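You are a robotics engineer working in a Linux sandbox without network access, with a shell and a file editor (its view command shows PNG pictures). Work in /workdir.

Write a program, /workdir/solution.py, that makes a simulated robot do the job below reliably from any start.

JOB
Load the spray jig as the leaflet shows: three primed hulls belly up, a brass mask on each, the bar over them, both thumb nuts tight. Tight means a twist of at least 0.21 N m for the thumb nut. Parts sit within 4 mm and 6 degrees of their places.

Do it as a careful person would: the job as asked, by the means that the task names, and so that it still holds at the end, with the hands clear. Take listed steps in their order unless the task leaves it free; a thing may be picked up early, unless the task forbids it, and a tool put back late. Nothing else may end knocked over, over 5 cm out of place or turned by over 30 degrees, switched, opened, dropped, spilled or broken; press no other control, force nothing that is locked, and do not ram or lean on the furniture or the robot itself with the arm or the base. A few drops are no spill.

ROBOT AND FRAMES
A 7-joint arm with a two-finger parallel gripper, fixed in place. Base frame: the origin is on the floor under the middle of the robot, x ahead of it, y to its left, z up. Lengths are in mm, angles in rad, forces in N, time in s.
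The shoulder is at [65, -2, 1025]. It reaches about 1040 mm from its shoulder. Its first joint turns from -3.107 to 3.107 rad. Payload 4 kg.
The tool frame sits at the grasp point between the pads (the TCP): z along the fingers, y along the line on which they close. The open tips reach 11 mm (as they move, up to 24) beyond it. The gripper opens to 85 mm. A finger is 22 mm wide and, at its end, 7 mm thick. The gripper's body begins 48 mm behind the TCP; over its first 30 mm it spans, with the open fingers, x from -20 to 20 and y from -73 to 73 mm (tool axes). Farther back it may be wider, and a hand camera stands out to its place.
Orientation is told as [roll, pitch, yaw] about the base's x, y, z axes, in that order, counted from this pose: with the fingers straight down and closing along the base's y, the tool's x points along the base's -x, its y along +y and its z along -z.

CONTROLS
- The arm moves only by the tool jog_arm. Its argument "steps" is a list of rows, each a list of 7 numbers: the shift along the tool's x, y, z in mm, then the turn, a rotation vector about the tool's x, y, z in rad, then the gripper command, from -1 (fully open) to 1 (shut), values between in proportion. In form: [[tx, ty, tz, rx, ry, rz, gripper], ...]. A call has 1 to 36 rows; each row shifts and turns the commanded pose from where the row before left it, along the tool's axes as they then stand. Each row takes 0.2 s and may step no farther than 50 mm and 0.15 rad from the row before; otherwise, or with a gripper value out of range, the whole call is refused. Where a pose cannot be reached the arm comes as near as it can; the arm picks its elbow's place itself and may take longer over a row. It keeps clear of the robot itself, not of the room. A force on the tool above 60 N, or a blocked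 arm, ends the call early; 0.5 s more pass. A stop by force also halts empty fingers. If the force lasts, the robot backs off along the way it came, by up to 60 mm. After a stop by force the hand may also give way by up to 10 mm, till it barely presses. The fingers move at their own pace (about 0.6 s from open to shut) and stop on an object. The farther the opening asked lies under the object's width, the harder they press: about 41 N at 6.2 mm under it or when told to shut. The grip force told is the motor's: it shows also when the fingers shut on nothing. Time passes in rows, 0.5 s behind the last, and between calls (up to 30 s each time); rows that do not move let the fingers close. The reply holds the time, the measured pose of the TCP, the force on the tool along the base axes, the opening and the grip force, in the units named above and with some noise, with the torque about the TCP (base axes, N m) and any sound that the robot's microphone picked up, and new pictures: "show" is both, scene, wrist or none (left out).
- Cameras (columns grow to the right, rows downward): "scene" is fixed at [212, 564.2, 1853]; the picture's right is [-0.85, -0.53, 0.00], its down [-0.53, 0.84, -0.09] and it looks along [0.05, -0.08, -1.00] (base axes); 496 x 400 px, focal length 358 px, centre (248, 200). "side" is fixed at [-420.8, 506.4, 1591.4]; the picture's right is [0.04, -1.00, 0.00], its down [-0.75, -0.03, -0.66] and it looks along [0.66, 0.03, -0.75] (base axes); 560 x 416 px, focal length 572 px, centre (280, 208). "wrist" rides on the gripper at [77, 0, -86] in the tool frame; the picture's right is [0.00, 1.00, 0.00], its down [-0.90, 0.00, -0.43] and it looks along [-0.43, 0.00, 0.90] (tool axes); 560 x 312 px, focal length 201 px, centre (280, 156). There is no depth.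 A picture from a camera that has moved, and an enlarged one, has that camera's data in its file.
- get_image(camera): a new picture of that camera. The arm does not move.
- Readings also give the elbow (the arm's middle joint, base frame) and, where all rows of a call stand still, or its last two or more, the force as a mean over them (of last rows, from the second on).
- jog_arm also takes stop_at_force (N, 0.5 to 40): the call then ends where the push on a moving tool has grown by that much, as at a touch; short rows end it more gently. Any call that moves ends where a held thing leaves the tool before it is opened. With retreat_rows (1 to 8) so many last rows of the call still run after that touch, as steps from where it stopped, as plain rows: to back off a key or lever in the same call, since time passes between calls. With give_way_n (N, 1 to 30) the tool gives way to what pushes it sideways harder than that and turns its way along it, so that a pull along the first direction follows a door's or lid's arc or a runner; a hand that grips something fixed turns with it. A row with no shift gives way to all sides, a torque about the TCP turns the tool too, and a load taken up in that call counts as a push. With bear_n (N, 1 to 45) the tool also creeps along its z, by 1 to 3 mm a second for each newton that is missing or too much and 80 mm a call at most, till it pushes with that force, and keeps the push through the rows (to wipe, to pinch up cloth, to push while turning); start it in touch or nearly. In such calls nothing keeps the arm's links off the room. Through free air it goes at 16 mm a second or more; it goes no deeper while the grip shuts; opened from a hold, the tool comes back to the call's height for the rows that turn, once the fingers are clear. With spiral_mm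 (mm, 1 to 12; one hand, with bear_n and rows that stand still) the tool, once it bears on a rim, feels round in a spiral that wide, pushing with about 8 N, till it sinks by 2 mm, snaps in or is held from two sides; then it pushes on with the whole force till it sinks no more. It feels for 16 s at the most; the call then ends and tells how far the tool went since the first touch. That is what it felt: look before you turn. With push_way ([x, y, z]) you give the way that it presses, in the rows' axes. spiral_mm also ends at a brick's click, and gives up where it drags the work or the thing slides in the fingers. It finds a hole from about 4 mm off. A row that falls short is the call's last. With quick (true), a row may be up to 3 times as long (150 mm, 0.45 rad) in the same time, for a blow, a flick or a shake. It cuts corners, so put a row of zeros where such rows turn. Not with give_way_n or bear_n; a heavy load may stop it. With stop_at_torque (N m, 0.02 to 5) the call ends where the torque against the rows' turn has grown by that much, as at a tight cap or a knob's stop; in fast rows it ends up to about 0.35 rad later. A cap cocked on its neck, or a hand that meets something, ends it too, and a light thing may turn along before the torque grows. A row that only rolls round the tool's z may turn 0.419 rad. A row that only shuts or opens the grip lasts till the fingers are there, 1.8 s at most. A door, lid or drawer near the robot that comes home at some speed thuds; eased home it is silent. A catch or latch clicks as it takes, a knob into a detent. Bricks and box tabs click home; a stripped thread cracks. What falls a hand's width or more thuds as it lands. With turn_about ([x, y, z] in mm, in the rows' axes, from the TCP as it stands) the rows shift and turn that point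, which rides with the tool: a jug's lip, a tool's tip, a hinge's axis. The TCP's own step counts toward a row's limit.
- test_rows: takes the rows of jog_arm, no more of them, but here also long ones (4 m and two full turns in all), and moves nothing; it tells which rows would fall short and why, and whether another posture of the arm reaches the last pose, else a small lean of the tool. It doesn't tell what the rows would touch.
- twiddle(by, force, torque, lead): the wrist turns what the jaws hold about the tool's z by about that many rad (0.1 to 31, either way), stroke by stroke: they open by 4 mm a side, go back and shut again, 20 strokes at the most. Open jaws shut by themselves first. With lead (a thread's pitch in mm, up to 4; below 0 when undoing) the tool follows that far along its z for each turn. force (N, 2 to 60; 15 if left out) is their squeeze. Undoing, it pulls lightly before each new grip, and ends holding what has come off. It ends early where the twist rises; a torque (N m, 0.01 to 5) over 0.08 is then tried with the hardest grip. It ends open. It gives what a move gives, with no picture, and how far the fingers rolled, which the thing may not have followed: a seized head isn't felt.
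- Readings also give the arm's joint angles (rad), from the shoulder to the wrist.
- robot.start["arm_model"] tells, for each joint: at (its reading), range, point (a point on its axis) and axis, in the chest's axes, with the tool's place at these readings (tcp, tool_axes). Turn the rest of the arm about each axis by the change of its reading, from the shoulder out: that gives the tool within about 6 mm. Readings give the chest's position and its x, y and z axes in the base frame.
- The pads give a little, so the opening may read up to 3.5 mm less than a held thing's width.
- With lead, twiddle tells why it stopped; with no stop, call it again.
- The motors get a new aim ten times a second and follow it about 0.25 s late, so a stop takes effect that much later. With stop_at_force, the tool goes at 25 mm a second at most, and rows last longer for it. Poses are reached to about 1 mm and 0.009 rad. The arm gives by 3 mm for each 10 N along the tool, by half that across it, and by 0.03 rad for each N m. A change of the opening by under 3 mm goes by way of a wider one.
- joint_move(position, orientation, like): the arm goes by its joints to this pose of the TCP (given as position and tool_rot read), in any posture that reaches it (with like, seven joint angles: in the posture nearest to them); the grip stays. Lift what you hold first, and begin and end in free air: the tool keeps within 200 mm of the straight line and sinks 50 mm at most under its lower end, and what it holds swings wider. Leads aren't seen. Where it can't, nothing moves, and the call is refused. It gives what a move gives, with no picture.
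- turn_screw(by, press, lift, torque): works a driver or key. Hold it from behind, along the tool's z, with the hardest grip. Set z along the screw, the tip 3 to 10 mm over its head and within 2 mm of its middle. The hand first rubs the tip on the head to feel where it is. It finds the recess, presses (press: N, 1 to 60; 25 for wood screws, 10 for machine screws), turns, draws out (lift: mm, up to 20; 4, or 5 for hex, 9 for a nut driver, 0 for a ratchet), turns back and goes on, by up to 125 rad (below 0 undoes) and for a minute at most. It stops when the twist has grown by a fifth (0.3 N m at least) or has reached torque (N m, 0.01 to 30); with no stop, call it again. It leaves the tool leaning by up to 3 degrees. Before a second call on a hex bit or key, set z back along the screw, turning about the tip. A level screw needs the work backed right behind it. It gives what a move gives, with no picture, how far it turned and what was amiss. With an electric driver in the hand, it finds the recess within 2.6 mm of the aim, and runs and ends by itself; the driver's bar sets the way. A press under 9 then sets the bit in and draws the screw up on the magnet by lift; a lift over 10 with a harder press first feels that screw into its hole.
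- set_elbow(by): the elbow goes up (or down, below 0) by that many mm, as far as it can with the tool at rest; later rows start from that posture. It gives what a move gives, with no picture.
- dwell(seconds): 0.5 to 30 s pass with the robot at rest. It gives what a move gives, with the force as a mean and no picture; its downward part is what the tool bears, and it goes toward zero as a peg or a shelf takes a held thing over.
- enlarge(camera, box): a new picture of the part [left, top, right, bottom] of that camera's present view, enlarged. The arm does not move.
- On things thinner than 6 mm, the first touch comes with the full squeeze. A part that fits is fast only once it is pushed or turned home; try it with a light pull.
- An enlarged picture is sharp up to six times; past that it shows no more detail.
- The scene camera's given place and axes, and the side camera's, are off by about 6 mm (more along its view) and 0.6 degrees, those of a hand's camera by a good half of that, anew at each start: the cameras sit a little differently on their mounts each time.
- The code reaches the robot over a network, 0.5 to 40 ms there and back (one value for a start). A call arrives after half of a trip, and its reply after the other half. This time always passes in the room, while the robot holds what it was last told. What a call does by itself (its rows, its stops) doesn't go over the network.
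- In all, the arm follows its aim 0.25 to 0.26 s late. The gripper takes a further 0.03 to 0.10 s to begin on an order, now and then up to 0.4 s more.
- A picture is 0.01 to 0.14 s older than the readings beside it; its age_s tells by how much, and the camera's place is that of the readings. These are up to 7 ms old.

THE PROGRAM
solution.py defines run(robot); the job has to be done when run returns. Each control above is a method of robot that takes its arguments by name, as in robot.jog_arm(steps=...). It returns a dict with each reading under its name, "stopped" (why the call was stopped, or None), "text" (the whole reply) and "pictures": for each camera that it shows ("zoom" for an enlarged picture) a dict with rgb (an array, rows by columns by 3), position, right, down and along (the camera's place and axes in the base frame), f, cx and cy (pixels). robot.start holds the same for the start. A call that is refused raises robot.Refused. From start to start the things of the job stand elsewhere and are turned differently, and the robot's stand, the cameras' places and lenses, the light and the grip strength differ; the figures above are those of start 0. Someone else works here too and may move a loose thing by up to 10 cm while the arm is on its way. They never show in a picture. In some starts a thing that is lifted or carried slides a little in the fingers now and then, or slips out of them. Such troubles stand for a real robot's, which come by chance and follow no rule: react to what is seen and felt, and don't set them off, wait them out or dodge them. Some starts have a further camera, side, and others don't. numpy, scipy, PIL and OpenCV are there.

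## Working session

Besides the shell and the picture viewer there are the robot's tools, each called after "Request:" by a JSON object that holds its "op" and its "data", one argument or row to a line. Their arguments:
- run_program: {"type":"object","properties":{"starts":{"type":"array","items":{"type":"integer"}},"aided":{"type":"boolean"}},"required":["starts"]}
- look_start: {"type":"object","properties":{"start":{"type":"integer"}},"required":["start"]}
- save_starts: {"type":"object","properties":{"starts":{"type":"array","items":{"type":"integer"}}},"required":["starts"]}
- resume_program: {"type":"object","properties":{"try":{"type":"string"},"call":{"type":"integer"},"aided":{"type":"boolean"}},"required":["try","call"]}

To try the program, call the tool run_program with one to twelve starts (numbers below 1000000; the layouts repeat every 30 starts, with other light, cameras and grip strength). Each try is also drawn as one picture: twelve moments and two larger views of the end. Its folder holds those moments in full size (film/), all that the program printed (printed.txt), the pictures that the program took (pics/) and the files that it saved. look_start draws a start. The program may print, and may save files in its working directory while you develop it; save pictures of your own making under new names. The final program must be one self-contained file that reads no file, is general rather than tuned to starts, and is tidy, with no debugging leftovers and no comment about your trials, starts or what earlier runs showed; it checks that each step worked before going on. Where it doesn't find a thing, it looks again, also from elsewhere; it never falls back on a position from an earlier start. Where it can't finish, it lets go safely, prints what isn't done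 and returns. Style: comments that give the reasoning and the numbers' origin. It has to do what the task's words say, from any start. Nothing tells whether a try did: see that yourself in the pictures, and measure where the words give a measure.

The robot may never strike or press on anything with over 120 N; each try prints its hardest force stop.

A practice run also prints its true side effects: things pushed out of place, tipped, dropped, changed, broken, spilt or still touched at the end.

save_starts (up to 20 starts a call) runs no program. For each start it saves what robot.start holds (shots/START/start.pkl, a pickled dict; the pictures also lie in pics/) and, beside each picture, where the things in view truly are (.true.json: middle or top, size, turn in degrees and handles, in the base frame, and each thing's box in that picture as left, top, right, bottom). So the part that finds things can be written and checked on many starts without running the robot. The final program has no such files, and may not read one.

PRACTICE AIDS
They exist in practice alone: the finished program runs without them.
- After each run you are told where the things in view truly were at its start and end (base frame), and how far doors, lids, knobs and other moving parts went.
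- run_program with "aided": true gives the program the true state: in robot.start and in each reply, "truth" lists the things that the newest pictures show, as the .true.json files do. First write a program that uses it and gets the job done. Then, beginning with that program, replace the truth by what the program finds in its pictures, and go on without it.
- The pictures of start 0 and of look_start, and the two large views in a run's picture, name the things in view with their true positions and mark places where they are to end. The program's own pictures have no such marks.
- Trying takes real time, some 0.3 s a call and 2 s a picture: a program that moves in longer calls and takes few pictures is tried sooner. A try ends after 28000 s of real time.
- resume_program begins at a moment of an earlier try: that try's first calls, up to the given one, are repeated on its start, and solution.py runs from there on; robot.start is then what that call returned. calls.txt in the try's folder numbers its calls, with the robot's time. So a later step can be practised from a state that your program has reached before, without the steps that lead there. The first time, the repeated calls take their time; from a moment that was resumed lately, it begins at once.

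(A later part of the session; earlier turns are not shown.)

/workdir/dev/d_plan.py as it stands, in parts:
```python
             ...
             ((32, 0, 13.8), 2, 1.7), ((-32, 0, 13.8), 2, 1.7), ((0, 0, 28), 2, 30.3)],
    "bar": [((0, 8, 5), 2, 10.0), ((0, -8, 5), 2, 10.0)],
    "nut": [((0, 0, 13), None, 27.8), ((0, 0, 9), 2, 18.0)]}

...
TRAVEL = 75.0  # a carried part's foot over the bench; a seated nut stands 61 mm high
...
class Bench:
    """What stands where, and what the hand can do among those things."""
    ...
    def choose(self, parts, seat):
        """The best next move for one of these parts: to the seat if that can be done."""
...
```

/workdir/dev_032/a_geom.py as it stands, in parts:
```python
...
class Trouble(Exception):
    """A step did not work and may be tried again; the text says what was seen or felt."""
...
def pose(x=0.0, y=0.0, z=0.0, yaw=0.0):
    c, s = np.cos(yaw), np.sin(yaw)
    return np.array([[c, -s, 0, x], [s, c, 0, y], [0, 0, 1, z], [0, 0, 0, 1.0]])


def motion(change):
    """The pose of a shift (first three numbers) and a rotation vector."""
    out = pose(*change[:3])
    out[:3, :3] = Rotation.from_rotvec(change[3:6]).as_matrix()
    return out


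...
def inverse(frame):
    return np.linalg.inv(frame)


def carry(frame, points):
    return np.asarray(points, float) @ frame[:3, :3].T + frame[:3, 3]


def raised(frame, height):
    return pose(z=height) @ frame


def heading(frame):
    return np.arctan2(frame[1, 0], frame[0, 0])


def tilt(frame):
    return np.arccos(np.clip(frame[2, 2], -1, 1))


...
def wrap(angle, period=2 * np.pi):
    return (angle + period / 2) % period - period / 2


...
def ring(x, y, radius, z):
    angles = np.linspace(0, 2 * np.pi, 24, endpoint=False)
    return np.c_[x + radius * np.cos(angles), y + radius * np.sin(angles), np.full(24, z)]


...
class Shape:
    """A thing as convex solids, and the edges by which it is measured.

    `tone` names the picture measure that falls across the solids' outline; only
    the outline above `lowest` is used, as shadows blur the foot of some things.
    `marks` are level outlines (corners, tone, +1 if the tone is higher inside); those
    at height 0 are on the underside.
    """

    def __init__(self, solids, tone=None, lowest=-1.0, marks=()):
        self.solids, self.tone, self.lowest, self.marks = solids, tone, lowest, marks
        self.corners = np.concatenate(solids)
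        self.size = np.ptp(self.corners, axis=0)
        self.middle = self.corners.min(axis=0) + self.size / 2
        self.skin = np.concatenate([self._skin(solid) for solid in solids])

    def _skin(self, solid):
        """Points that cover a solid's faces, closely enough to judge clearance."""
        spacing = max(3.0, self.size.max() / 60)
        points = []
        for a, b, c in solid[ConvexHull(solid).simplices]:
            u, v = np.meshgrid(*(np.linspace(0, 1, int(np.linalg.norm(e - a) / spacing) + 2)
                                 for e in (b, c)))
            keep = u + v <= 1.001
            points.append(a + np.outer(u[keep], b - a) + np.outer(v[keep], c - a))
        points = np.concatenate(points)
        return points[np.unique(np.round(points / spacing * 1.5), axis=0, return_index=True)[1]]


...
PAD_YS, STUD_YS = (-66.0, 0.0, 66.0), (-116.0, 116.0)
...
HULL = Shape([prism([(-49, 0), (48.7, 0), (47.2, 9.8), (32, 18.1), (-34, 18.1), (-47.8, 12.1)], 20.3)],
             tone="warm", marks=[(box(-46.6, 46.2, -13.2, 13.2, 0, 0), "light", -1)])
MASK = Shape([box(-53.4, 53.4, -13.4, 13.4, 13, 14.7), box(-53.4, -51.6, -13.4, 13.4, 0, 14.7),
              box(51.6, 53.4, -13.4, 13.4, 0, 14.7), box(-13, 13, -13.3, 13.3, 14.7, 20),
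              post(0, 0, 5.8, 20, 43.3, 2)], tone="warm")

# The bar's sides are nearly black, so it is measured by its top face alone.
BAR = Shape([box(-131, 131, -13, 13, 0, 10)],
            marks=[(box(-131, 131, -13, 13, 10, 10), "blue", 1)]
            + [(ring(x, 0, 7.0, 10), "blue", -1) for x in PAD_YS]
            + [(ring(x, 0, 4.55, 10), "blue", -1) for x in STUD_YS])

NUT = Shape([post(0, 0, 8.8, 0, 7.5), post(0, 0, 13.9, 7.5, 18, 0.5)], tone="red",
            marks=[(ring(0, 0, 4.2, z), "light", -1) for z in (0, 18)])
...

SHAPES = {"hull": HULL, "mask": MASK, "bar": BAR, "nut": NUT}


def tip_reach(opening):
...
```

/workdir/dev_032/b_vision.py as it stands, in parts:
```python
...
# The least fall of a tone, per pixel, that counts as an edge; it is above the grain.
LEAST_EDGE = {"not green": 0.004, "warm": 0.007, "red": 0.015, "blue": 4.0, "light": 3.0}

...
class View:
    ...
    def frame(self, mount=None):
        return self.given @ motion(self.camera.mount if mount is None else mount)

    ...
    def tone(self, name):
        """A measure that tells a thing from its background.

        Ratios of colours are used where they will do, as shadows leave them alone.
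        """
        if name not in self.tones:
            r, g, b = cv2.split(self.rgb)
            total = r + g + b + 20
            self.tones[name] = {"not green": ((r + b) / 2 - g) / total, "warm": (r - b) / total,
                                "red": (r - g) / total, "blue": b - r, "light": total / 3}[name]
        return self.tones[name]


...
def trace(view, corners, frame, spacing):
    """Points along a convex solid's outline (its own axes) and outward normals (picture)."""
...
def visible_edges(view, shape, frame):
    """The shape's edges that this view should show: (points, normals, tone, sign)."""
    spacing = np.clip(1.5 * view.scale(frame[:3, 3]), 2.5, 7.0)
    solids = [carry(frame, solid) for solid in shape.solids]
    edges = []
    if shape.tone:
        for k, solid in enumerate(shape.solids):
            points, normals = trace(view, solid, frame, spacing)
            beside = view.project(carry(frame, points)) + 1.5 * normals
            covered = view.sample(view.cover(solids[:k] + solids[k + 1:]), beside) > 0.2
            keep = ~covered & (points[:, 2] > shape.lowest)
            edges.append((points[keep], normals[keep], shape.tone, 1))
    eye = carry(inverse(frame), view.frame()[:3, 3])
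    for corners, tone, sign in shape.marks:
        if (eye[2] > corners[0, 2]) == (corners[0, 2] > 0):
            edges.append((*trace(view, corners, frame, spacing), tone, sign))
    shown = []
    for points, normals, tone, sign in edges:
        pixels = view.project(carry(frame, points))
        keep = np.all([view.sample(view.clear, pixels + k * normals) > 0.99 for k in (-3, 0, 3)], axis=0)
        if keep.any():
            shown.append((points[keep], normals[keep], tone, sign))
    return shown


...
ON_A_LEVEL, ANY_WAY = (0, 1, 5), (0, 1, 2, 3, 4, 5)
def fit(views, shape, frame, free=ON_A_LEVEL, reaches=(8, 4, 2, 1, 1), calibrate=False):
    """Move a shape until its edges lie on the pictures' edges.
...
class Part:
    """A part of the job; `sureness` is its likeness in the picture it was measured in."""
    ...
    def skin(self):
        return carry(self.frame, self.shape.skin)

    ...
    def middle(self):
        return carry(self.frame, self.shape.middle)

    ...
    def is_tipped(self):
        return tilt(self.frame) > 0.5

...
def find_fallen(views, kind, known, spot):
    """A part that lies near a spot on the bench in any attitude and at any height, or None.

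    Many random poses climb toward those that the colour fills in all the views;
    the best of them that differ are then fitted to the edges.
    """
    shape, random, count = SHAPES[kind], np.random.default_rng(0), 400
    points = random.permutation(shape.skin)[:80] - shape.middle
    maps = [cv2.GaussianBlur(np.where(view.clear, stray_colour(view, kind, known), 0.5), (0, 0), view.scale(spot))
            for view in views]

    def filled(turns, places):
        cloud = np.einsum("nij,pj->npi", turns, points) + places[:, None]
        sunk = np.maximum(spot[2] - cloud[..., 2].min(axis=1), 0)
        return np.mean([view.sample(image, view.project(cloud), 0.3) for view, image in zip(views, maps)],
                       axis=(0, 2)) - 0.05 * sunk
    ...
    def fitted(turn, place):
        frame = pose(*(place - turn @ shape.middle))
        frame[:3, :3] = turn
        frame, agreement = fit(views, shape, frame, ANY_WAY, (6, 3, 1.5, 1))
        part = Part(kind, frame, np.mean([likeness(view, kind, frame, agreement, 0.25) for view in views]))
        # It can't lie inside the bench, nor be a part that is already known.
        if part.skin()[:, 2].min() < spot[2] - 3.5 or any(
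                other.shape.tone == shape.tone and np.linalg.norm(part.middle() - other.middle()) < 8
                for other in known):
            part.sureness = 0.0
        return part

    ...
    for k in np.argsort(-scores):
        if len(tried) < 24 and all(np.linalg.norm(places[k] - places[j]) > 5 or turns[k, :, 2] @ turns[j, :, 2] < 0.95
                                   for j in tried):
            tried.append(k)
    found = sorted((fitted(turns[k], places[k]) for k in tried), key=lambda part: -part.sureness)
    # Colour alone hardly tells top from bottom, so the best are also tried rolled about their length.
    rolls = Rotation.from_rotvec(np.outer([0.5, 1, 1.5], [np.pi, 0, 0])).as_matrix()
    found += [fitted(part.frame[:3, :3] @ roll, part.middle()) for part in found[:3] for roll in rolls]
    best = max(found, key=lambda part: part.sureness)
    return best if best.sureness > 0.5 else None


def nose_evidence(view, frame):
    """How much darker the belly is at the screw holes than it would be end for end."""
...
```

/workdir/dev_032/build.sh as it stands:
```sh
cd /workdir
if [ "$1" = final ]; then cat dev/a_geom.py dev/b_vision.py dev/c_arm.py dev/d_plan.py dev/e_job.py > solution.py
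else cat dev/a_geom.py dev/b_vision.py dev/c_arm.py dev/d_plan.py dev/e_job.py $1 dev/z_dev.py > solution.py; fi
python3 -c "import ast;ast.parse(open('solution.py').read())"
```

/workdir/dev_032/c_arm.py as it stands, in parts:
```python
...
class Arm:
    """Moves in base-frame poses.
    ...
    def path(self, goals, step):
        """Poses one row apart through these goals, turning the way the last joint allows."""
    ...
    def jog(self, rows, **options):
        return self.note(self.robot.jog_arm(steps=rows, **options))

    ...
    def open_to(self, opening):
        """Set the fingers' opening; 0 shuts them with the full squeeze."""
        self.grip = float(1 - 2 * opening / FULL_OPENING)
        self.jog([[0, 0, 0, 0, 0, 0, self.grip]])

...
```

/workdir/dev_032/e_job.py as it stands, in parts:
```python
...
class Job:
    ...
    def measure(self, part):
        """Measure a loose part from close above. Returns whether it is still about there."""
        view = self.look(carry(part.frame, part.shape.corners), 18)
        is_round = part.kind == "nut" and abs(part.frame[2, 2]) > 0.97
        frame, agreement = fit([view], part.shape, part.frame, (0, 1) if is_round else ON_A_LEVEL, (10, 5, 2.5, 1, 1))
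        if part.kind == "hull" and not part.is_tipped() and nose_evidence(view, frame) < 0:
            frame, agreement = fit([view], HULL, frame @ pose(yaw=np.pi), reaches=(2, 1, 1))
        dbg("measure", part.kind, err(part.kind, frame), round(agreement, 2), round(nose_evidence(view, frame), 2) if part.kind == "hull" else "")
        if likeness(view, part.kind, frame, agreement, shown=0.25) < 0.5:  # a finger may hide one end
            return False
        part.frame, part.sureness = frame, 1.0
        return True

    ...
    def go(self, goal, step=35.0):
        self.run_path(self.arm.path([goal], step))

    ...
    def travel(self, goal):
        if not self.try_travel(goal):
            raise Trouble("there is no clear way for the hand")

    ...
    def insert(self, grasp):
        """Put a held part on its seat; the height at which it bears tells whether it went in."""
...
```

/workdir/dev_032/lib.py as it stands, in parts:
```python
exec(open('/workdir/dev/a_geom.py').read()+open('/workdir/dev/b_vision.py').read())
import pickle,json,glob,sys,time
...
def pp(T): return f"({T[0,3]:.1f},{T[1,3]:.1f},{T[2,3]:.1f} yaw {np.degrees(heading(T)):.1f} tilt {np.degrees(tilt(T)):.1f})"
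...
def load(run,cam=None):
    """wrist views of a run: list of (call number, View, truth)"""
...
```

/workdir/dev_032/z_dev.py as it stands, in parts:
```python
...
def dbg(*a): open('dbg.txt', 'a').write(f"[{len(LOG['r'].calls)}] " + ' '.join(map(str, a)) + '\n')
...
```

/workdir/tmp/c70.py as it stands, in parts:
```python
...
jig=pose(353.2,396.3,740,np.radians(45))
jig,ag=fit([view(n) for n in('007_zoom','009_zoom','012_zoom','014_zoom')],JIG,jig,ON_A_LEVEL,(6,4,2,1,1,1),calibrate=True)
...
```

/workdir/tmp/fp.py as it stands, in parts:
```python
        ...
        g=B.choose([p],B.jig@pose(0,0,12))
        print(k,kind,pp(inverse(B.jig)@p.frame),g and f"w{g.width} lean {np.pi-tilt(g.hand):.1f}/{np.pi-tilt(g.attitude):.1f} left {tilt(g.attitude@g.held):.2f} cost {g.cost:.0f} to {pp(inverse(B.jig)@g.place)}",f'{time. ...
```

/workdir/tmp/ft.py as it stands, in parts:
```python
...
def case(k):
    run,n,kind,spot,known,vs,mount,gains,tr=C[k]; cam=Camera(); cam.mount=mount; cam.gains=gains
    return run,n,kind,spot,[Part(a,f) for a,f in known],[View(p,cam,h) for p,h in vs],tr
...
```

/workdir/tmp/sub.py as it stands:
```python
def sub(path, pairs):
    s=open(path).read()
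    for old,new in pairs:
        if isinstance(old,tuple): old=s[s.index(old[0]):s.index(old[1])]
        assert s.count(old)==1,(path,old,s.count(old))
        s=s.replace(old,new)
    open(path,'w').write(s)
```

View /workdir/tmp/a.png

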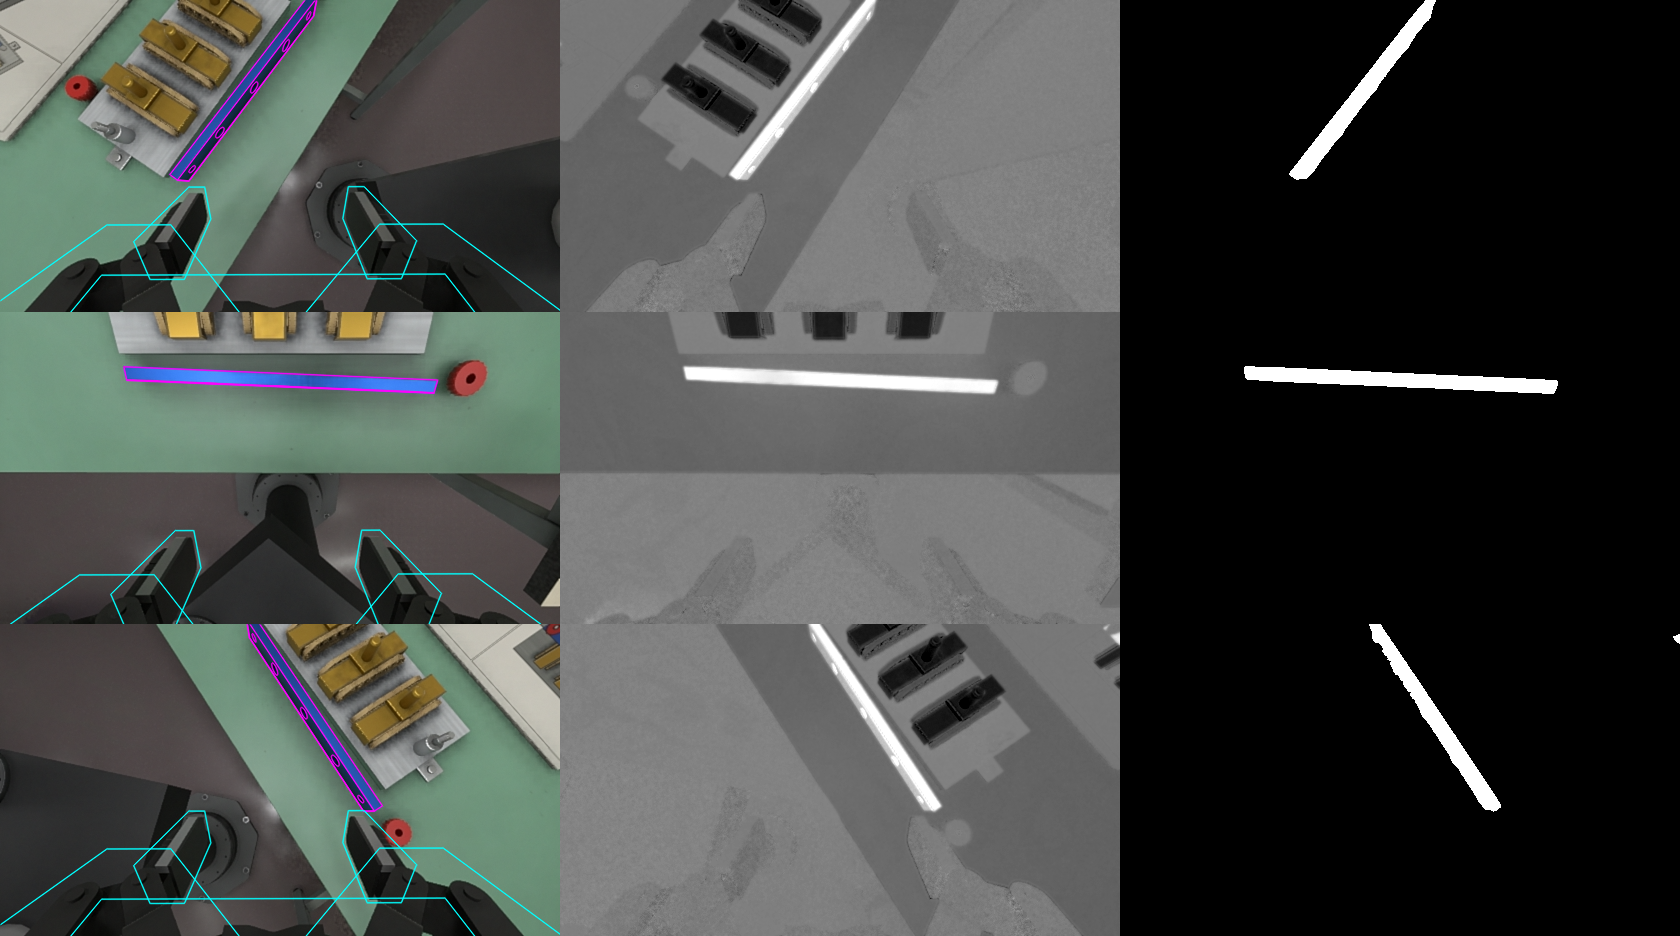

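```bash
cd /workdir; python3 - <<'E'
import sys; sys.path.insert(0,'tmp')
from sub import sub
sub('dev/a_geom.py',[
("""# The bar's sides are nearly black, so it is measured by its top face alone.
""","""# The bar's sides are nearly black, so it is best measured by its top face alone. After
# a fall any face may be on top, and its whole outline has to serve.
"""),
("""            + [(ring(x, 0, 4.55, 10), "blue", -1) for x in STUD_YS])
""","""            + [(ring(x, 0, 4.55, 10), "blue", -1) for x in STUD_YS])
FALLEN_BAR = Shape(BAR.solids, tone="cold")
"""),
("""SHAPES = {"hull": HULL, "mask": MASK, "bar": BAR, "nut": NUT}
""","""SHAPES = {"hull": HULL, "mask": MASK, "bar": BAR, "nut": NUT}
FALLEN_SHAPES = dict(SHAPES, bar=FALLEN_BAR)
"""),
])
sub('dev/b_vision.py',[
('''"red": 0.015, "blue": 4.0,''','''"red": 0.015, "cold": 0.015, "blue": 4.0,'''),
('''                                "red": (r - g) / total, "blue": b - r, "light": total / 3}[name]
''','''                                "red": (r - g) / total, "cold": (b - g) / total,
                                "blue": b - r, "light": total / 3}[name]
'''),
("""    shape, random, count = SHAPES[kind], np.random.default_rng(0), 400
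""","""    shape, random, count = FALLEN_SHAPES[kind], np.random.default_rng(0), 400
"""),
("""        if part.skin()[:, 2].min() < spot[2] - 3.5 or any(
                other.shape.tone == shape.tone and""","""        if part.skin()[:, 2].min() < spot[2] - 3.5 or any(
                other.shape.tone == part.shape.tone and"""),
("""    best = max(found, key=lambda part: part.sureness)
    return best if best.sureness > 0.5 else None
""","""    best = max(found, key=lambda part: part.sureness)
    if kind == "bar" and best.frame[2, 2] < 0:  # it is the same either way up
        best.frame = best.frame @ motion([0, 0, BAR.size[2], np.pi, 0, 0])
    return best if best.sureness > 0.5 else None
"""),
])
E
rm tmp/cases.pkl; cat > tmp/fb.py <<'E'
import sys; sys.path.insert(0,'tmp')
from ft import *
for k in [k for k,c in enumerate(C) if c[2]=='bar']:
    run,n,kind,spot,known,views,tr=case(k); t0=time.time()
    p=find_fallen(views,kind,known,spot)
    if p is None: print(k,run,n,kind,'NONE',flush=True); continue
    t=min([t for t in tr if t['name'].endswith(kind)],key=lambda t:np.linalg.norm(np.array(t['centre'])-p.middle()))
    def rep(p):
        e=p.frame[:3,:3].T@(np.array(t['centre'])-p.middle()); tl=np.degrees(tilt(p.frame))
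        return f"s{p.sureness:.2f} e{np.round(e,1)} t{tl:.1f}/{t['tilt']}"
    a=rep(p)
    f,ag=fit(views,BAR,p.frame,ANY_WAY,(3,1.5,1))
    print(k,run,n,a,'|',rep(Part('bar',f,ag)),f'{time.time()-t0:.0f}s',flush=True)
E
python3 tmp/c70.py | tail -1; python3 tmp/fb.py
```

```text
('(298.9,327.7,753.7 yaw 132.8 tilt 86.9)', np.float64(0.9871794871794872))
19 023_start2 414 s0.83 e[-0.3 -0.5  0.5] t2.1/9 | s0.94 e[-0.  -0.2  0.7] t8.8/9 12s
20 023_start2 445 s0.94 e[-0.8  0.8 -2.8] t26.7/0 | s0.99 e[-0.5 -0.3  0.1] t1.1/0 13s
34 023_start25 500 s0.95 e[ 0.2  0.2 -3. ] t19.3/180 | s1.00 e[0.  1.2 0.1] t0.4/180 14s
83 029_start10 389 s0.96 e[-0.4 -1.8 -2. ] t18.2/180 | s1.00 e[-0.3 -1.  -0.1] t0.3/180 15s
89 029_start13 375 s0.94 e[ 0.4  1.4 -2.1] t18.4/0 | s1.00 e[0.5 0.5 0.5] t0.8/0 12s
103 029_start20 510 s0.89 e[-0.1 -0.5 -3. ] t19.7/0 | s0.92 e[-0.3  0.5  0.1] t1.0/0 12s
104 029_start20 522 s0.91 e[ 0.2  0.6 -3.4] t19.1/0 | s0.94 e[ 0.3 -0.5 -0.2] t1.3/0 12s
105 029_start20 582 s0.87 e[-0.3 -1.8 -3.2] t21.0/0 | s0.92 e[ 0.2 -0.4 -0.3] t1.6/0 12s
110 029_start25 402 s0.95 e[ 0.3  1.8 -1.2] t21.4/180 | s1.00 e[0.1 1.3 0.6] t0.7/180 12s
136 031_start13 455 s0.96 e[-0.7 -0.9 -0.1] t3.2/7 | s1.00 e[-0.4 -1.   0.1] t7.1/7 13s
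137 031_start13 498 s0.96 e[ 0.5  0.2 -2.5] t16.1/0 | s1.00 e[ 0.1 -0.7  0.1] t0.9/0 12s
147 031_start17 367 s0.90 e[-0.2 -1.1  0.2] t4.0/7 | s0.91 e[ 0.1 -0.9  0.6] t6.5/7 13s
155 031_start20 355 s0.95 e[ 0.3  1.3 -1.8] t23.6/0 | s1.00 e[0.2 0.5 0.2] t0.1/0 11s
156 031_start20 387 s0.89 e[-0.8 -1.8 -3. ] t22.1/0 | s0.94 e[-0.4 -0.4 -0.1] t1.3/0 11s
166 031_start26 416 s0.90 e[-1.1  1.2 -2.5] t23.1/0 | s0.90 e[0.1 0.3 0.3] t1.5/0 10s
173 031_start6 400 s0.98 e[ 0.6 -0.3 -1.3] t3.7/0 | s0.98 e[ 0.5 -0.3  0.3] t0.6/0 11s
```

```bash
cd /workdir; python3 - <<'E'
import sys; sys.path.insert(0,'tmp')
from sub import sub
sub('dev/a_geom.py',[
("""# The bar's sides are nearly black, so it is best measured by its top face alone. After
# a fall any face may be on top, and its whole outline has to serve.
""","""# The bar's sides are nearly black, so it is best measured by its top face alone. After
# a fall it may stand on an edge, and its whole outline is needed to tell.
"""),
("""FALLEN_BAR = Shape(BAR.solids, tone="cold")
""","""FALLEN_BAR = Shape(BAR.solids, tone="cold", lit="blue")
"""),
("""    at height 0 are on the underside.
""","""    at height 0 are on the underside. `lit` names the tone by which a box's uppermost
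    long face stands out, whichever face that is.
"""),
("""lowest=-1.0, marks=()):
        self.solids, self.tone, self.lowest, self.marks = solids, tone, lowest, marks
""","""lowest=-1.0, marks=(), lit=None):
        self.solids, self.tone, self.lowest, self.marks, self.lit = solids, tone, lowest, marks, lit
"""),
])
sub('dev/b_vision.py',[
("""    shown = []
    for points, normals, tone, sign in edges:
""","""    if shape.lit:
        axis = 1 + np.argmax(np.abs(frame[2, 1:3]))
        uppermost = (shape.corners - shape.middle)[:, axis] * frame[2, axis] > 0
        edges.append((*trace(view, shape.corners[uppermost], frame, spacing), shape.lit, 1))
    shown = []
    for points, normals, tone, sign in edges:
"""),
])
E
python3 tmp/c70.py | tail -1; python3 tmp/fb.py
```

```text
('(298.8,327.9,753.0 yaw 132.8 tilt 86.9)', np.float64(0.9943502824858758))
19 023_start2 414 s0.84 e[0.1 0.2 1. ] t2.7/9 | s0.94 e[0.  0.2 0.7] t8.8/9 13s
20 023_start2 445 s0.89 e[ 0.7  0.4 -0.1] t0.4/0 | s0.99 e[0.5 0.3 0.1] t1.1/0 11s
34 023_start25 500 s1.00 e[ 0.1  1.2 -0.3] t0.7/180 | s1.00 e[0.  1.2 0.1] t0.4/180 13s
83 029_start10 389 s1.00 e[ 0.3  1.  -0.5] t1.2/180 | s1.00 e[ 0.3  1.  -0.1] t0.3/180 14s
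89 029_start13 375 s0.94 e[0.5 0.5 0.4] t0.8/0 | s1.00 e[0.5 0.5 0.5] t0.8/0 13s
103 029_start20 510 s0.91 e[ 0.3 -0.5 -0.2] t1.3/0 | s0.92 e[ 0.3 -0.5  0.1] t1.0/0 13s
104 029_start20 522 s0.92 e[-0.3  0.5 -0.5] t1.6/0 | s0.94 e[-0.3  0.5 -0.2] t1.3/0 13s
105 029_start20 582 s0.81 e[11.2 -0.6 -0.4] t0.7/0 | s0.90 e[ 1.3 -0.4 -0.2] t1.8/0 12s
110 029_start25 402 s1.00 e[-0.2 -1.3  0.2] t1.2/180 | s1.00 e[-0.1 -1.3  0.6] t0.7/180 11s
136 031_start13 455 s0.91 e[-0.5 -0.8  0.1] t4.2/7 | s1.00 e[-0.4 -1.   0.1] t7.1/7 13s
137 031_start13 498 s0.93 e[ 0.2 -0.7 -0.1] t0.6/0 | s1.00 e[ 0.1 -0.7  0.1] t0.9/0 13s
147 031_start17 367 s0.85 e[ 0.  -1.4 -0.4] t13.5/7 | s0.91 e[ 0.1 -0.9  0.6] t6.5/7 13s
155 031_start20 355 s1.00 e[ 0.2  0.6 -0.1] t0.3/0 | s1.00 e[0.2 0.5 0.2] t0.1/0 11s
156 031_start20 387 s0.90 e[ 0.4  0.4 -0.4] t1.3/0 | s0.93 e[ 0.4  0.4 -0.2] t1.3/0 11s
166 031_start26 416 s0.93 e[ 0.   0.2 -0. ] t1.3/0 | s0.90 e[0.1 0.3 0.3] t1.5/0 13s
173 031_start6 400 s1.00 e[-0.5  0.3 -0.4] t1.2/0 | s0.98 e[-0.6  0.3  0.3] t0.6/0 13s
```

```bash
cd /workdir; python3 - <<'E'
import sys; sys.path.insert(0,'tmp')
from sub import sub
sub('dev/b_vision.py',[
("""        best.frame = best.frame @ motion([0, 0, BAR.size[2], np.pi, 0, 0])
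""","""        best.frame = best.frame @ motion([0, 0, BAR.size[2], np.pi, 0, 0])
    if kind == "bar" and not best.is_tipped():  # the holes in its top face place it better
        best.frame = fit(views, BAR, best.frame, ANY_WAY, (6, 3, 1.5, 1))[0]
"""),
])
sub('dev/e_job.py',[
("""        frame, agreement = fit([view], part.shape, part.frame, (0, 1) if is_round else ON_A_LEVEL, (10, 5, 2.5, 1, 1))
""","""        shape = FALLEN_SHAPES[part.kind] if part.is_tipped() else part.shape
        frame, agreement = fit([view], shape, part.frame, (0, 1) if is_round else ON_A_LEVEL, (10, 5, 2.5, 1, 1))
"""),
])
sub('dev/d_plan.py',[
("""    "bar": [((0, 8, 5), 2, 10.0), ((0, -8, 5), 2, 10.0)],
""","""    "bar": [((0, 8, 5), 2, 10.0), ((0, -8, 5), 2, 10.0), ((0, 0, 8), 1, 26.0)],
"""),
])
E
cat > dev/y_bar.py <<'E'

# ======== development: drop the bar on purpose
import zlib
_lower = Job.lower
DROP = {'rng': None, 'n': 0}
def lower(self, grasp, place, entry=None):
    if DROP['rng'] is None: DROP['rng'] = np.random.default_rng(zlib.crc32(str(self.robot.start['position']).encode()) + SEED)
    rng, arm = DROP['rng'], self.arm
    if grasp.final and grasp.part.kind == 'bar' and DROP['n'] < LIMIT:
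        DROP['n'] += 1
        self.go(raised(arm.pose, self.jig[2, 3] + TRAVEL - (arm.pose @ grasp.held)[2, 3]), 10)
        x = rng.uniform(-72, -48) if rng.random() < 0.75 else rng.uniform(-48, 0)
        start = arm.pose @ grasp.held
        turn = wrap(heading(start) - heading(place), np.pi) * rng.uniform(0.2, 0.8)
        goal = pose(*carry(self.jig, [x, rng.uniform(-20, 20), TRAVEL]), heading(place) + turn) @ inverse(grasp.held)
        self.travel(goal)
        arm.open_to(34); arm.jog([[0, 0, 0, 0, 0, 0, arm.grip]] * 2); arm.open_to(0)
        dbg('DROP', grasp.part.kind, pp(inverse(self.jig) @ arm.pose @ grasp.held))
        raise Trouble('dropped')
    return _lower(self, grasp, place, entry)
Job.lower = lower
STEPS = STEPS[:7]
SEED, LIMIT = 1, 5
E
grep -n "dbg(" dev/[a-e]_*.py | cut -c1-260; sh dev/build.sh dev/y_bar.py; python3 - <<'E'
import sys; sys.path.insert(0,'/workdir/tmp')
import os; os.chdir('/workdir')
from c70 import *
p=find_fallen(views,'bar',known,np.array([302,331,740.])); print(pp(inverse(jig)@p.frame),p.sureness)
class R:
    start=pickle.load(open(sorted(glob.glob('shots/10/start.pkl')+glob.glob('shots/*/start.pkl'))[0],'rb'))
arm=Arm(R); b=Bench(arm,jig,jig@pose(106,0)); b.fitted=known[:6]; b.loose=known[6:]+[p]
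loc=carry(inverse(jig),b.plan.points); b.bare=(loc[...,0]>-150)&(loc[...,0]<100)&(abs(loc[...,1])<400)&~((abs(loc[...,0])<65)&(abs(loc[...,1])<135))
t=time.time(); g=b.choose([p],jig@STEPS[6][1]); print(time.time()-t)
print(g and (pp(inverse(jig)@g.hand),g.width,g.opening,g.cost,pp(inverse(jig)@g.place)))
E
```

```text
dev/e_job.py:119:        dbg("jig", pp(self.jig), round(agreement, 2), (self.wrist.mount * [1, 1, 1, 1000, 1000, 1000]).round(1))
dev/e_job.py:120:        dbg("leaflet", pp(inverse(self.jig) @ leaflet))
dev/e_job.py:136:        dbg("stock", " ".join(p.kind[0] + err(p.kind, p.frame) for p in bench.loose))
dev/e_job.py:165:            dbg("search", kind, len(views), (spot - near).round(), part and (pp(inverse(self.jig) @ part.frame), round(part.sureness, 2), off(kind, part.frame)))
dev/e_job.py:200:        dbg("measure", part.kind, err(part.kind, frame), round(agreement, 2), round(nose_evidence(view, frame), 2) if part.kind == "hull" else "")
dev/e_job.py:214:        dbg("held", fmt(change_between(expected, frame)), round(agreement, 2), fmt(change_between(expected, slid)), round(slid_agreement, 2), "true", off(part.kind, expected), "w", self.arm.width)
dev/e_job.py:240:            dbg("cannot follow", len(goals))
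dev/e_job.py:254:            dbg("UNFLIP", arm.joints)
dev/e_job.py:264:        dbg("  touch", round(height, 1))
dev/e_job.py:294:            dbg("dragged", arm.reply["stopped"], arm.reply["ft_force"])
dev/e_job.py:309:                dbg("plan", grasp.part.kind, f"D{self.arm.distance(grasp.part.frame):.0f} lean {np.pi - tilt(grasp.hand):.1f}/{np.pi - tilt(grasp.attitude):.1f} left {tilt(grasp.attitude @ grasp.held):.1f} w{grasp.width} cost {grasp.cost:.1f}"
dev/e_job.py:315:                dbg("DRAG", kind, f"D{self.arm.distance(drag[0].frame):.0f} lean {np.pi - tilt(drag[1]):.1f}", drag[2].round())
dev/e_job.py:368:        dbg("  down", fmt(change_between(place, arm.pose @ grasp.held)), str(arm.reply["stopped"])[:30])
dev/e_job.py:388:            dbg("  felt", fmt(change_between(grasp.place, arm.pose @ grasp.held)), str(arm.reply["stopped"])[:50])
dev/e_job.py:391:                dbg("  back", fmt(change_between(grasp.place, arm.pose @ grasp.held)), str(arm.reply["stopped"])[:50])
dev/e_job.py:399:        dbg("  pulled", self.arm.reply["ft_force"], round(self.arm.pose[2, 3] - level, 1))
dev/e_job.py:411:            dbg("first turn", round(turns[-1], 1), arm.reply["stopped"], arm.reply["ft_force"], fmt(change_between(grasp.place, arm.pose @ grasp.held)))
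dev/e_job.py:414:            dbg("NOT CAUGHT")
dev/e_job.py:446:        dbg("   twist", round(most, 2), len(torques), "grip", arm.reply["grip_force"], arm.width)
dev/e_job.py:478:        dbg("  put", fmt(change_between(seat, frame)), "true", off(part.kind, seat))
dev/e_job.py:532:                dbg("TROUBLE", str(trouble)[:60], self.arm.width, pp(inverse(self.jig) @ self.arm.pose))
(-86.8,-8.9,13.0 yaw 87.7 tilt 86.9) 0.9943502824858758
3.730623960494995
('(-83.2,-9.0,38.9 yaw 87.7 tilt 176.9)', 10.0, 26.0, np.float64(8.649234725710159), '(-43.5,242.2,11.0 yaw 57.8 tilt 55.6)')
```

Request:
{"op": "run_program", "data": {
  "starts": [310,302,304,306,313,314,316,319,320,323],
  "aided": true
}}

```text
start 310: the program ran to its end; ended at 967 s after 505 calls; force stops 0; side effects: none; picture: runs/034_start310/film.png
truly, at the start (base frame, mm): primed hull middle [71.0, 638.0, 749.0], turned 82.0 degrees; brass belly mask middle [501.0, 162.0, 761.0], turned -55.0 degrees; primed hull middle [146.0, 507.0, 749.0], turned -30.0 degrees; brass belly mask middle [631.0, 147.0, 761.0], turned -120.0 degrees; primed hull middle [256.0, 762.0, 749.0], turned 62.0 degrees; brass belly mask middle [524.0, 237.0, 761.0], turned 145.0 degrees; clamp bar middle [273.0, 304.0, 745.0], turned -48.0 degrees; thumb nut middle [341.0, 525.0, 749.0], turned -93.0 degrees; thumb nut middle [418.0, 216.0, 749.0], turned -135.0 degrees; spray jig leaflet middle [516.0, 541.0, 873.0], turned -45.0 degrees
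truly, at the end (base frame, mm): primed hull middle [401.0, 350.0, 761.0], turned 45.0 degrees; brass belly mask middle [307.0, 443.0, 774.0], turned -135.0 degrees; primed hull middle [354.0, 397.0, 761.0], turned 45.0 degrees; brass belly mask middle [400.0, 350.0, 774.0], turned 45.0 degrees; primed hull middle [307.0, 443.0, 761.0], turned 45.0 degrees; brass belly mask middle [353.0, 396.0, 774.0], turned -135.0 degrees; clamp bar middle [291.0, 357.0, 751.0], turned -45.0 degrees; thumb nut middle [341.0, 525.0, 749.0], turned -93.0 degrees; thumb nut middle [418.0, 216.0, 749.0], turned -135.0 degrees; spray jig leaflet middle [516.0, 541.0, 873.0], turned -45.0 degrees
Not done: the bar is out of the hand's reach. Still to fit: {'bar': 1}.
cpu 236

start 302: the program ran to its end; ended at 1005 s after 528 calls; force stops 0; side effects: none; picture: runs/034_start302/film.png
truly, at the start (base frame, mm): primed hull middle [276.0, 339.0, 749.0], turned 107.0 degrees; brass belly mask middle [666.0, -24.0, 761.0], turned -39.0 degrees; primed hull middle [343.0, 431.0, 749.0], turned 46.0 degrees; brass belly mask middle [771.0, 12.0, 761.0], turned 154.0 degrees; primed hull middle [480.0, 574.0, 749.0], turned -151.0 degrees; brass belly mask middle [898.0, 158.0, 761.0], turned 35.0 degrees; clamp bar middle [444.0, 153.0, 745.0], turned 128.0 degrees; thumb nut middle [403.0, 379.0, 749.0], turned 11.0 degrees; thumb nut middle [684.0, -130.0, 749.0], turned 98.0 degrees
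truly, at the end (base frame, mm): primed hull middle [566.0, 184.0, 761.0], turned 45.0 degrees; brass belly mask middle [520.0, 231.0, 774.0], turned -135.0 degrees; primed hull middle [613.0, 138.0, 761.0], turned 45.0 degrees; brass belly mask middle [567.0, 184.0, 774.0], turned 45.0 degrees; primed hull middle [520.0, 231.0, 761.0], turned 45.0 degrees; brass belly mask middle [613.0, 138.0, 774.0], turned -135.0 degrees; clamp bar middle [566.0, 184.0, 778.0], turned 135.0 degrees; thumb nut middle [403.0, 379.0, 749.0], turned 11.0 degrees; thumb nut middle [684.0, -130.0, 749.0], turned 98.0 degrees; spray jig leaflet middle [717.0, 335.0, 873.0], turned -45.0 degrees
The jig is loaded and both nuts are tight.
cpu 213

start 304: the program ran to its end; ended at 942 s after 502 calls; force stops 0; side effects: none; picture: runs/034_start304/film.png
truly, at the start (base frame, mm): primed hull middle [1.0, 637.0, 749.0], turned 134.0 degrees; brass belly mask middle [429.0, 188.0, 761.0], turned -23.0 degrees; primed hull middle [178.0, 629.0, 749.0], turned 119.0 degrees; brass belly mask middle [588.0, 269.0, 761.0], turned -40.0 degrees; primed hull middle [185.0, 811.0, 749.0], turned -24.0 degrees; brass belly mask middle [643.0, 354.0, 761.0], turned -13.0 degrees; clamp bar middle [203.0, 400.0, 745.0], turned -55.0 degrees; thumb nut middle [104.0, 569.0, 749.0], turned 96.0 degrees; thumb nut middle [510.0, 227.0, 749.0], turned 63.0 degrees; spray jig leaflet middle [454.0, 585.0, 873.0], turned -48.0 degrees
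truly, at the end (base frame, mm): 
The jig is loaded and both nuts are tight.
cpu 201

start 306: the program ran to its end; ended at 866 s after 479 calls; force stops 0; side effects: none; picture: runs/034_start306/film.png
truly, at the start (base frame, mm): primed hull middle [344.0, 795.0, 749.0], turned -100.0 degrees; brass belly mask middle [580.0, 150.0, 761.0], turned 85.0 degrees; primed hull middle [217.0, 588.0, 749.0], turned 28.0 degrees; brass belly mask middle [677.0, 252.0, 761.0], turned 120.0 degrees; primed hull middle [275.0, 687.0, 749.0], turned -49.0 degrees; brass belly mask middle [773.0, 313.0, 761.0], turned 173.0 degrees; clamp bar middle [386.0, 332.0, 745.0], turned -43.0 degrees; thumb nut middle [289.0, 474.0, 749.0], turned -25.0 degrees; thumb nut middle [578.0, 287.0, 749.0], turned 174.0 degrees; spray jig leaflet middle [595.0, 558.0, 873.0], turned -41.0 degrees
truly, at the end (base frame, mm): primed hull middle [413.0, 478.0, 761.0], turned 45.0 degrees; brass belly mask middle [460.0, 431.0, 774.0], turned -135.0 degrees; primed hull middle [507.0, 385.0, 761.0], turned 45.0 degrees; brass belly mask middle [413.0, 478.0, 774.0], turned -136.0 degrees; primed hull middle [460.0, 431.0, 761.0], turned 45.0 degrees; brass belly mask middle [506.0, 384.0, 774.0], turned 45.0 degrees; clamp bar middle [459.0, 431.0, 778.0], turned 135.0 degrees; thumb nut middle [261.0, 477.0, 749.0], turned -12.0 degrees; thumb nut middle [546.0, 301.0, 749.0], turned 93.0 degrees; spray jig leaflet middle [595.0, 558.0, 873.0], turned -41.0 degrees
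The jig is loaded and both nuts are tight.
cpu 178

start 313: the program ran to its end; ended at 728 s after 408 calls; force stops 0; side effects: none; picture: runs/034_start313/film.png
truly, at the start (base frame, mm): primed hull middle [109.0, 571.0, 749.0], turned 8.0 degrees; brass belly mask middle [743.0, 180.0, 761.0], turned -164.0 degrees; primed hull middle [281.0, 596.0, 749.0], turned -44.0 degrees; brass belly mask middle [605.0, 150.0, 761.0], turned -11.0 degrees; primed hull middle [353.0, 749.0, 749.0], turned 110.0 degrees; brass belly mask middle [611.0, 262.0, 761.0], turned -36.0 degrees; clamp bar middle [356.0, 296.0, 745.0], turned -64.0 degrees; thumb nut middle [205.0, 451.0, 749.0], turned 119.0 degrees; thumb nut middle [551.0, 242.0, 749.0], turned -176.0 degrees
truly, at the end (base frame, mm): primed hull middle [424.0, 396.0, 761.0], turned 45.0 degrees; brass belly mask middle [471.0, 349.0, 774.0], turned -135.0 degrees; primed hull middle [471.0, 349.0, 761.0], turned 45.0 degrees; brass belly mask middle [424.0, 396.0, 774.0], turned 46.0 degrees; primed hull middle [378.0, 443.0, 761.0], turned 45.0 degrees; brass belly mask middle [378.0, 443.0, 774.0], turned 45.0 degrees; clamp bar middle [424.0, 396.0, 778.0], turned -45.0 degrees; thumb nut middle [205.0, 451.0, 749.0], turned 119.0 degrees; thumb nut middle [551.0, 242.0, 749.0], turned -176.0 degrees; spray jig leaflet middle [578.0, 546.0, 873.0], turned -45.0 degrees
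The jig is loaded and both nuts are tight.
cpu 135

start 314: the program ran to its end; ended at 968 s after 525 calls; force stops 0; side effects: none; picture: runs/034_start314/film.png
truly, at the start (base frame, mm): primed hull middle [486.0, 303.0, 749.0], turned 79.0 degrees; brass belly mask middle [528.0, -157.0, 761.0], turned 135.0 degrees; primed hull middle [656.0, 361.0, 749.0], turned 59.0 degrees; brass belly mask middle [580.0, -70.0, 761.0], turned -6.0 degrees; primed hull middle [835.0, 357.0, 749.0], turned -72.0 degrees; brass belly mask middle [713.0, -239.0, 761.0], turned 151.0 degrees; clamp bar middle [479.0, 39.0, 745.0], turned -94.0 degrees; thumb nut middle [421.0, 323.0, 749.0], turned 65.0 degrees; thumb nut middle [575.0, -251.0, 749.0], turned -165.0 degrees; spray jig leaflet middle [786.0, 70.0, 873.0], turned -91.0 degrees
truly, at the end (base frame, mm): primed hull middle [580.0, 15.0, 761.0], turned 0.0 degrees; brass belly mask middle [580.0, 80.0, 774.0], turned 180.0 degrees; primed hull middle [581.0, 80.0, 761.0], turned 0.0 degrees; brass belly mask middle [579.0, 147.0, 774.0], turned -180.0 degrees; primed hull middle [580.0, 146.0, 761.0], turned 0.0 degrees; brass belly mask middle [580.0, 15.0, 774.0], turned 180.0 degrees; clamp bar middle [580.0, 80.0, 778.0], turned -90.0 degrees; thumb nut middle [421.0, 323.0, 749.0], turned 65.0 degrees; thumb nut middle [575.0, -251.0, 749.0], turned -165.0 degrees; spray jig leaflet middle [786.0, 70.0, 873.0], turned -91.0 degrees
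The jig is loaded and both nuts are tight.
cpu 207

start 316: the program ran to its end; ended at 863 s after 456 calls; force stops 0; side effects: none; picture: runs/034_start316/film.png
truly, at the start (base frame, mm): primed hull middle [80.0, 592.0, 749.0], turned -10.0 degrees; brass belly mask middle [484.0, 149.0, 761.0], turned 119.0 degrees; primed hull middle [193.0, 501.0, 749.0], turned 1.0 degrees; brass belly mask middle [590.0, 143.0, 761.0], turned -39.0 degrees; primed hull middle [199.0, 687.0, 749.0], turned 99.0 degrees; brass belly mask middle [717.0, 247.0, 761.0], turned -119.0 degrees; clamp bar middle [317.0, 330.0, 745.0], turned -48.0 degrees; thumb nut middle [307.0, 642.0, 749.0], turned 59.0 degrees; thumb nut middle [581.0, 278.0, 749.0], turned 147.0 degrees; spray jig leaflet middle [595.0, 487.0, 873.0], turned -44.0 degrees
truly, at the end (base frame, mm): primed hull middle [425.0, 397.0, 761.0], turned 45.0 degrees; brass belly mask middle [378.0, 443.0, 774.0], turned -135.0 degrees; primed hull middle [471.0, 350.0, 761.0], turned 45.0 degrees; brass belly mask middle [424.0, 396.0, 774.0], turned 45.0 degrees; primed hull middle [378.0, 443.0, 761.0], turned 45.0 degrees; brass belly mask middle [471.0, 349.0, 774.0], turned -135.0 degrees; clamp bar middle [425.0, 396.0, 778.0], turned -45.0 degrees; thumb nut middle [307.0, 642.0, 749.0], turned 59.0 degrees; thumb nut middle [581.0, 278.0, 749.0], turned 147.0 degrees; spray jig leaflet middle [595.0, 487.0, 873.0], turned -44.0 degrees
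The jig is loaded and both nuts are tight.
cpu 181

start 319: the program ran to its end; ended at 891 s after 488 calls; force stops 0; side effects: none; picture: runs/034_start319/film.png
truly, at the start (base frame, mm): primed hull middle [119.0, 645.0, 749.0], turned -158.0 degrees; brass belly mask middle [544.0, 415.0, 761.0], turned -60.0 degrees; primed hull middle [237.0, 716.0, 749.0], turned 151.0 degrees; brass belly mask middle [504.0, 265.0, 761.0], turned 72.0 degrees; primed hull middle [294.0, 854.0, 749.0], turned 6.0 degrees; brass belly mask middle [657.0, 375.0, 761.0], turned 62.0 degrees; clamp bar middle [251.0, 499.0, 745.0], turned -51.0 degrees; thumb nut middle [348.0, 338.0, 749.0], turned -170.0 degrees; thumb nut middle [453.0, 356.0, 749.0], turned -15.0 degrees; folded green t-shirt middle [622.0, -69.0, 792.0], turned -45.0 degrees; folded orange t-shirt middle [631.0, -69.0, 771.0], turned -44.0 degrees
truly, at the end (base frame, mm): 
The jig is loaded and both nuts are tight.
cpu 182

start 320: the program ran to its end; ended at 452 s after 236 calls; force stops 0; side effects: none; picture: runs/034_start320/film.png
truly, at the start (base frame, mm): primed hull middle [132.0, 494.0, 749.0], turned -11.0 degrees; brass belly mask middle [508.0, 71.0, 761.0], turned 140.0 degrees; primed hull middle [261.0, 512.0, 749.0], turned -50.0 degrees; brass belly mask middle [616.0, 124.0, 761.0], turned 150.0 degrees; primed hull middle [257.0, 671.0, 749.0], turned 160.0 degrees; brass belly mask middle [657.0, 203.0, 761.0], turned -54.0 degrees; clamp bar middle [316.0, 270.0, 745.0], turned -55.0 degrees; thumb nut middle [187.0, 633.0, 749.0], turned 81.0 degrees; thumb nut middle [548.0, 205.0, 749.0], turned -80.0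 degrees; spray jig leaflet middle [566.0, 492.0, 873.0], turned -45.0 degrees; side slide middle [33.0, 610.0, 750.0], turned -40.0 degrees; side slide middle [129.0, 706.0, 750.0], turned -49.0 degrees
truly, at the end (base frame, mm): primed hull middle [425.0, 326.0, 761.0], turned 45.0 degrees; brass belly mask middle [426.0, 327.0, 774.0], turned -135.0 degrees; primed hull middle [471.0, 278.0, 761.0], turned 45.0 degrees; brass belly mask middle [471.0, 278.0, 774.0], turned 45.0 degrees; primed hull middle [378.0, 373.0, 761.0], turned 45.0 degrees; brass belly mask middle [378.0, 373.0, 774.0], turned 45.0 degrees; clamp bar middle [402.0, 279.0, 773.0], turned 133.0 degrees; thumb nut middle [187.0, 633.0, 749.0], turned 81.0 degrees; thumb nut middle [548.0, 205.0, 749.0], turned -80.0 degrees; spray jig leaflet middle [566.0, 492.0, 873.0], turned -45.0 degrees
Not done: the bar is out of the hand's reach. Still to fit: {'bar': 1}.
cpu 91

start 323: the program ran to its end; ended at 768 s after 418 calls; force stops 0; side effects: none; picture: runs/034_start323/film.png
truly, at the start (base frame, mm): primed hull middle [70.0, 635.0, 749.0], turned 110.0 degrees; brass belly mask middle [473.0, 283.0, 761.0], turned -137.0 degrees; primed hull middle [121.0, 734.0, 749.0], turned 51.0 degrees; brass belly mask middle [553.0, 257.0, 761.0], turned -152.0 degrees; primed hull middle [223.0, 820.0, 749.0], turned 130.0 degrees; brass belly mask middle [639.0, 336.0, 761.0], turned -71.0 degrees; clamp bar middle [290.0, 337.0, 745.0], turned -45.0 degrees; thumb nut middle [229.0, 625.0, 749.0], turned 13.0 degrees; thumb nut middle [436.0, 314.0, 749.0], turned 57.0 degrees; spray jig leaflet middle [474.0, 605.0, 873.0], turned -42.0 degrees
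truly, at the end (base frame, mm): primed hull middle [401.0, 420.0, 761.0], turned 45.0 degrees; brass belly mask middle [307.0, 513.0, 774.0], turned 45.0 degrees; primed hull middle [353.0, 467.0, 761.0], turned 45.0 degrees; brass belly mask middle [400.0, 419.0, 774.0], turned -136.0 degrees; primed hull middle [307.0, 514.0, 761.0], turned 45.0 degrees; brass belly mask middle [353.0, 467.0, 774.0], turned 45.0 degrees; clamp bar middle [353.0, 466.0, 778.0], turned -45.0 degrees; thumb nut middle [229.0, 625.0, 749.0], turned 13.0 degrees; thumb nut middle [436.0, 314.0, 749.0], turned 57.0 degrees; spray jig leaflet middle [474.0, 605.0, 873.0], turned -42.0 degrees
The jig is loaded and both nuts are tight.
cpu 148
```

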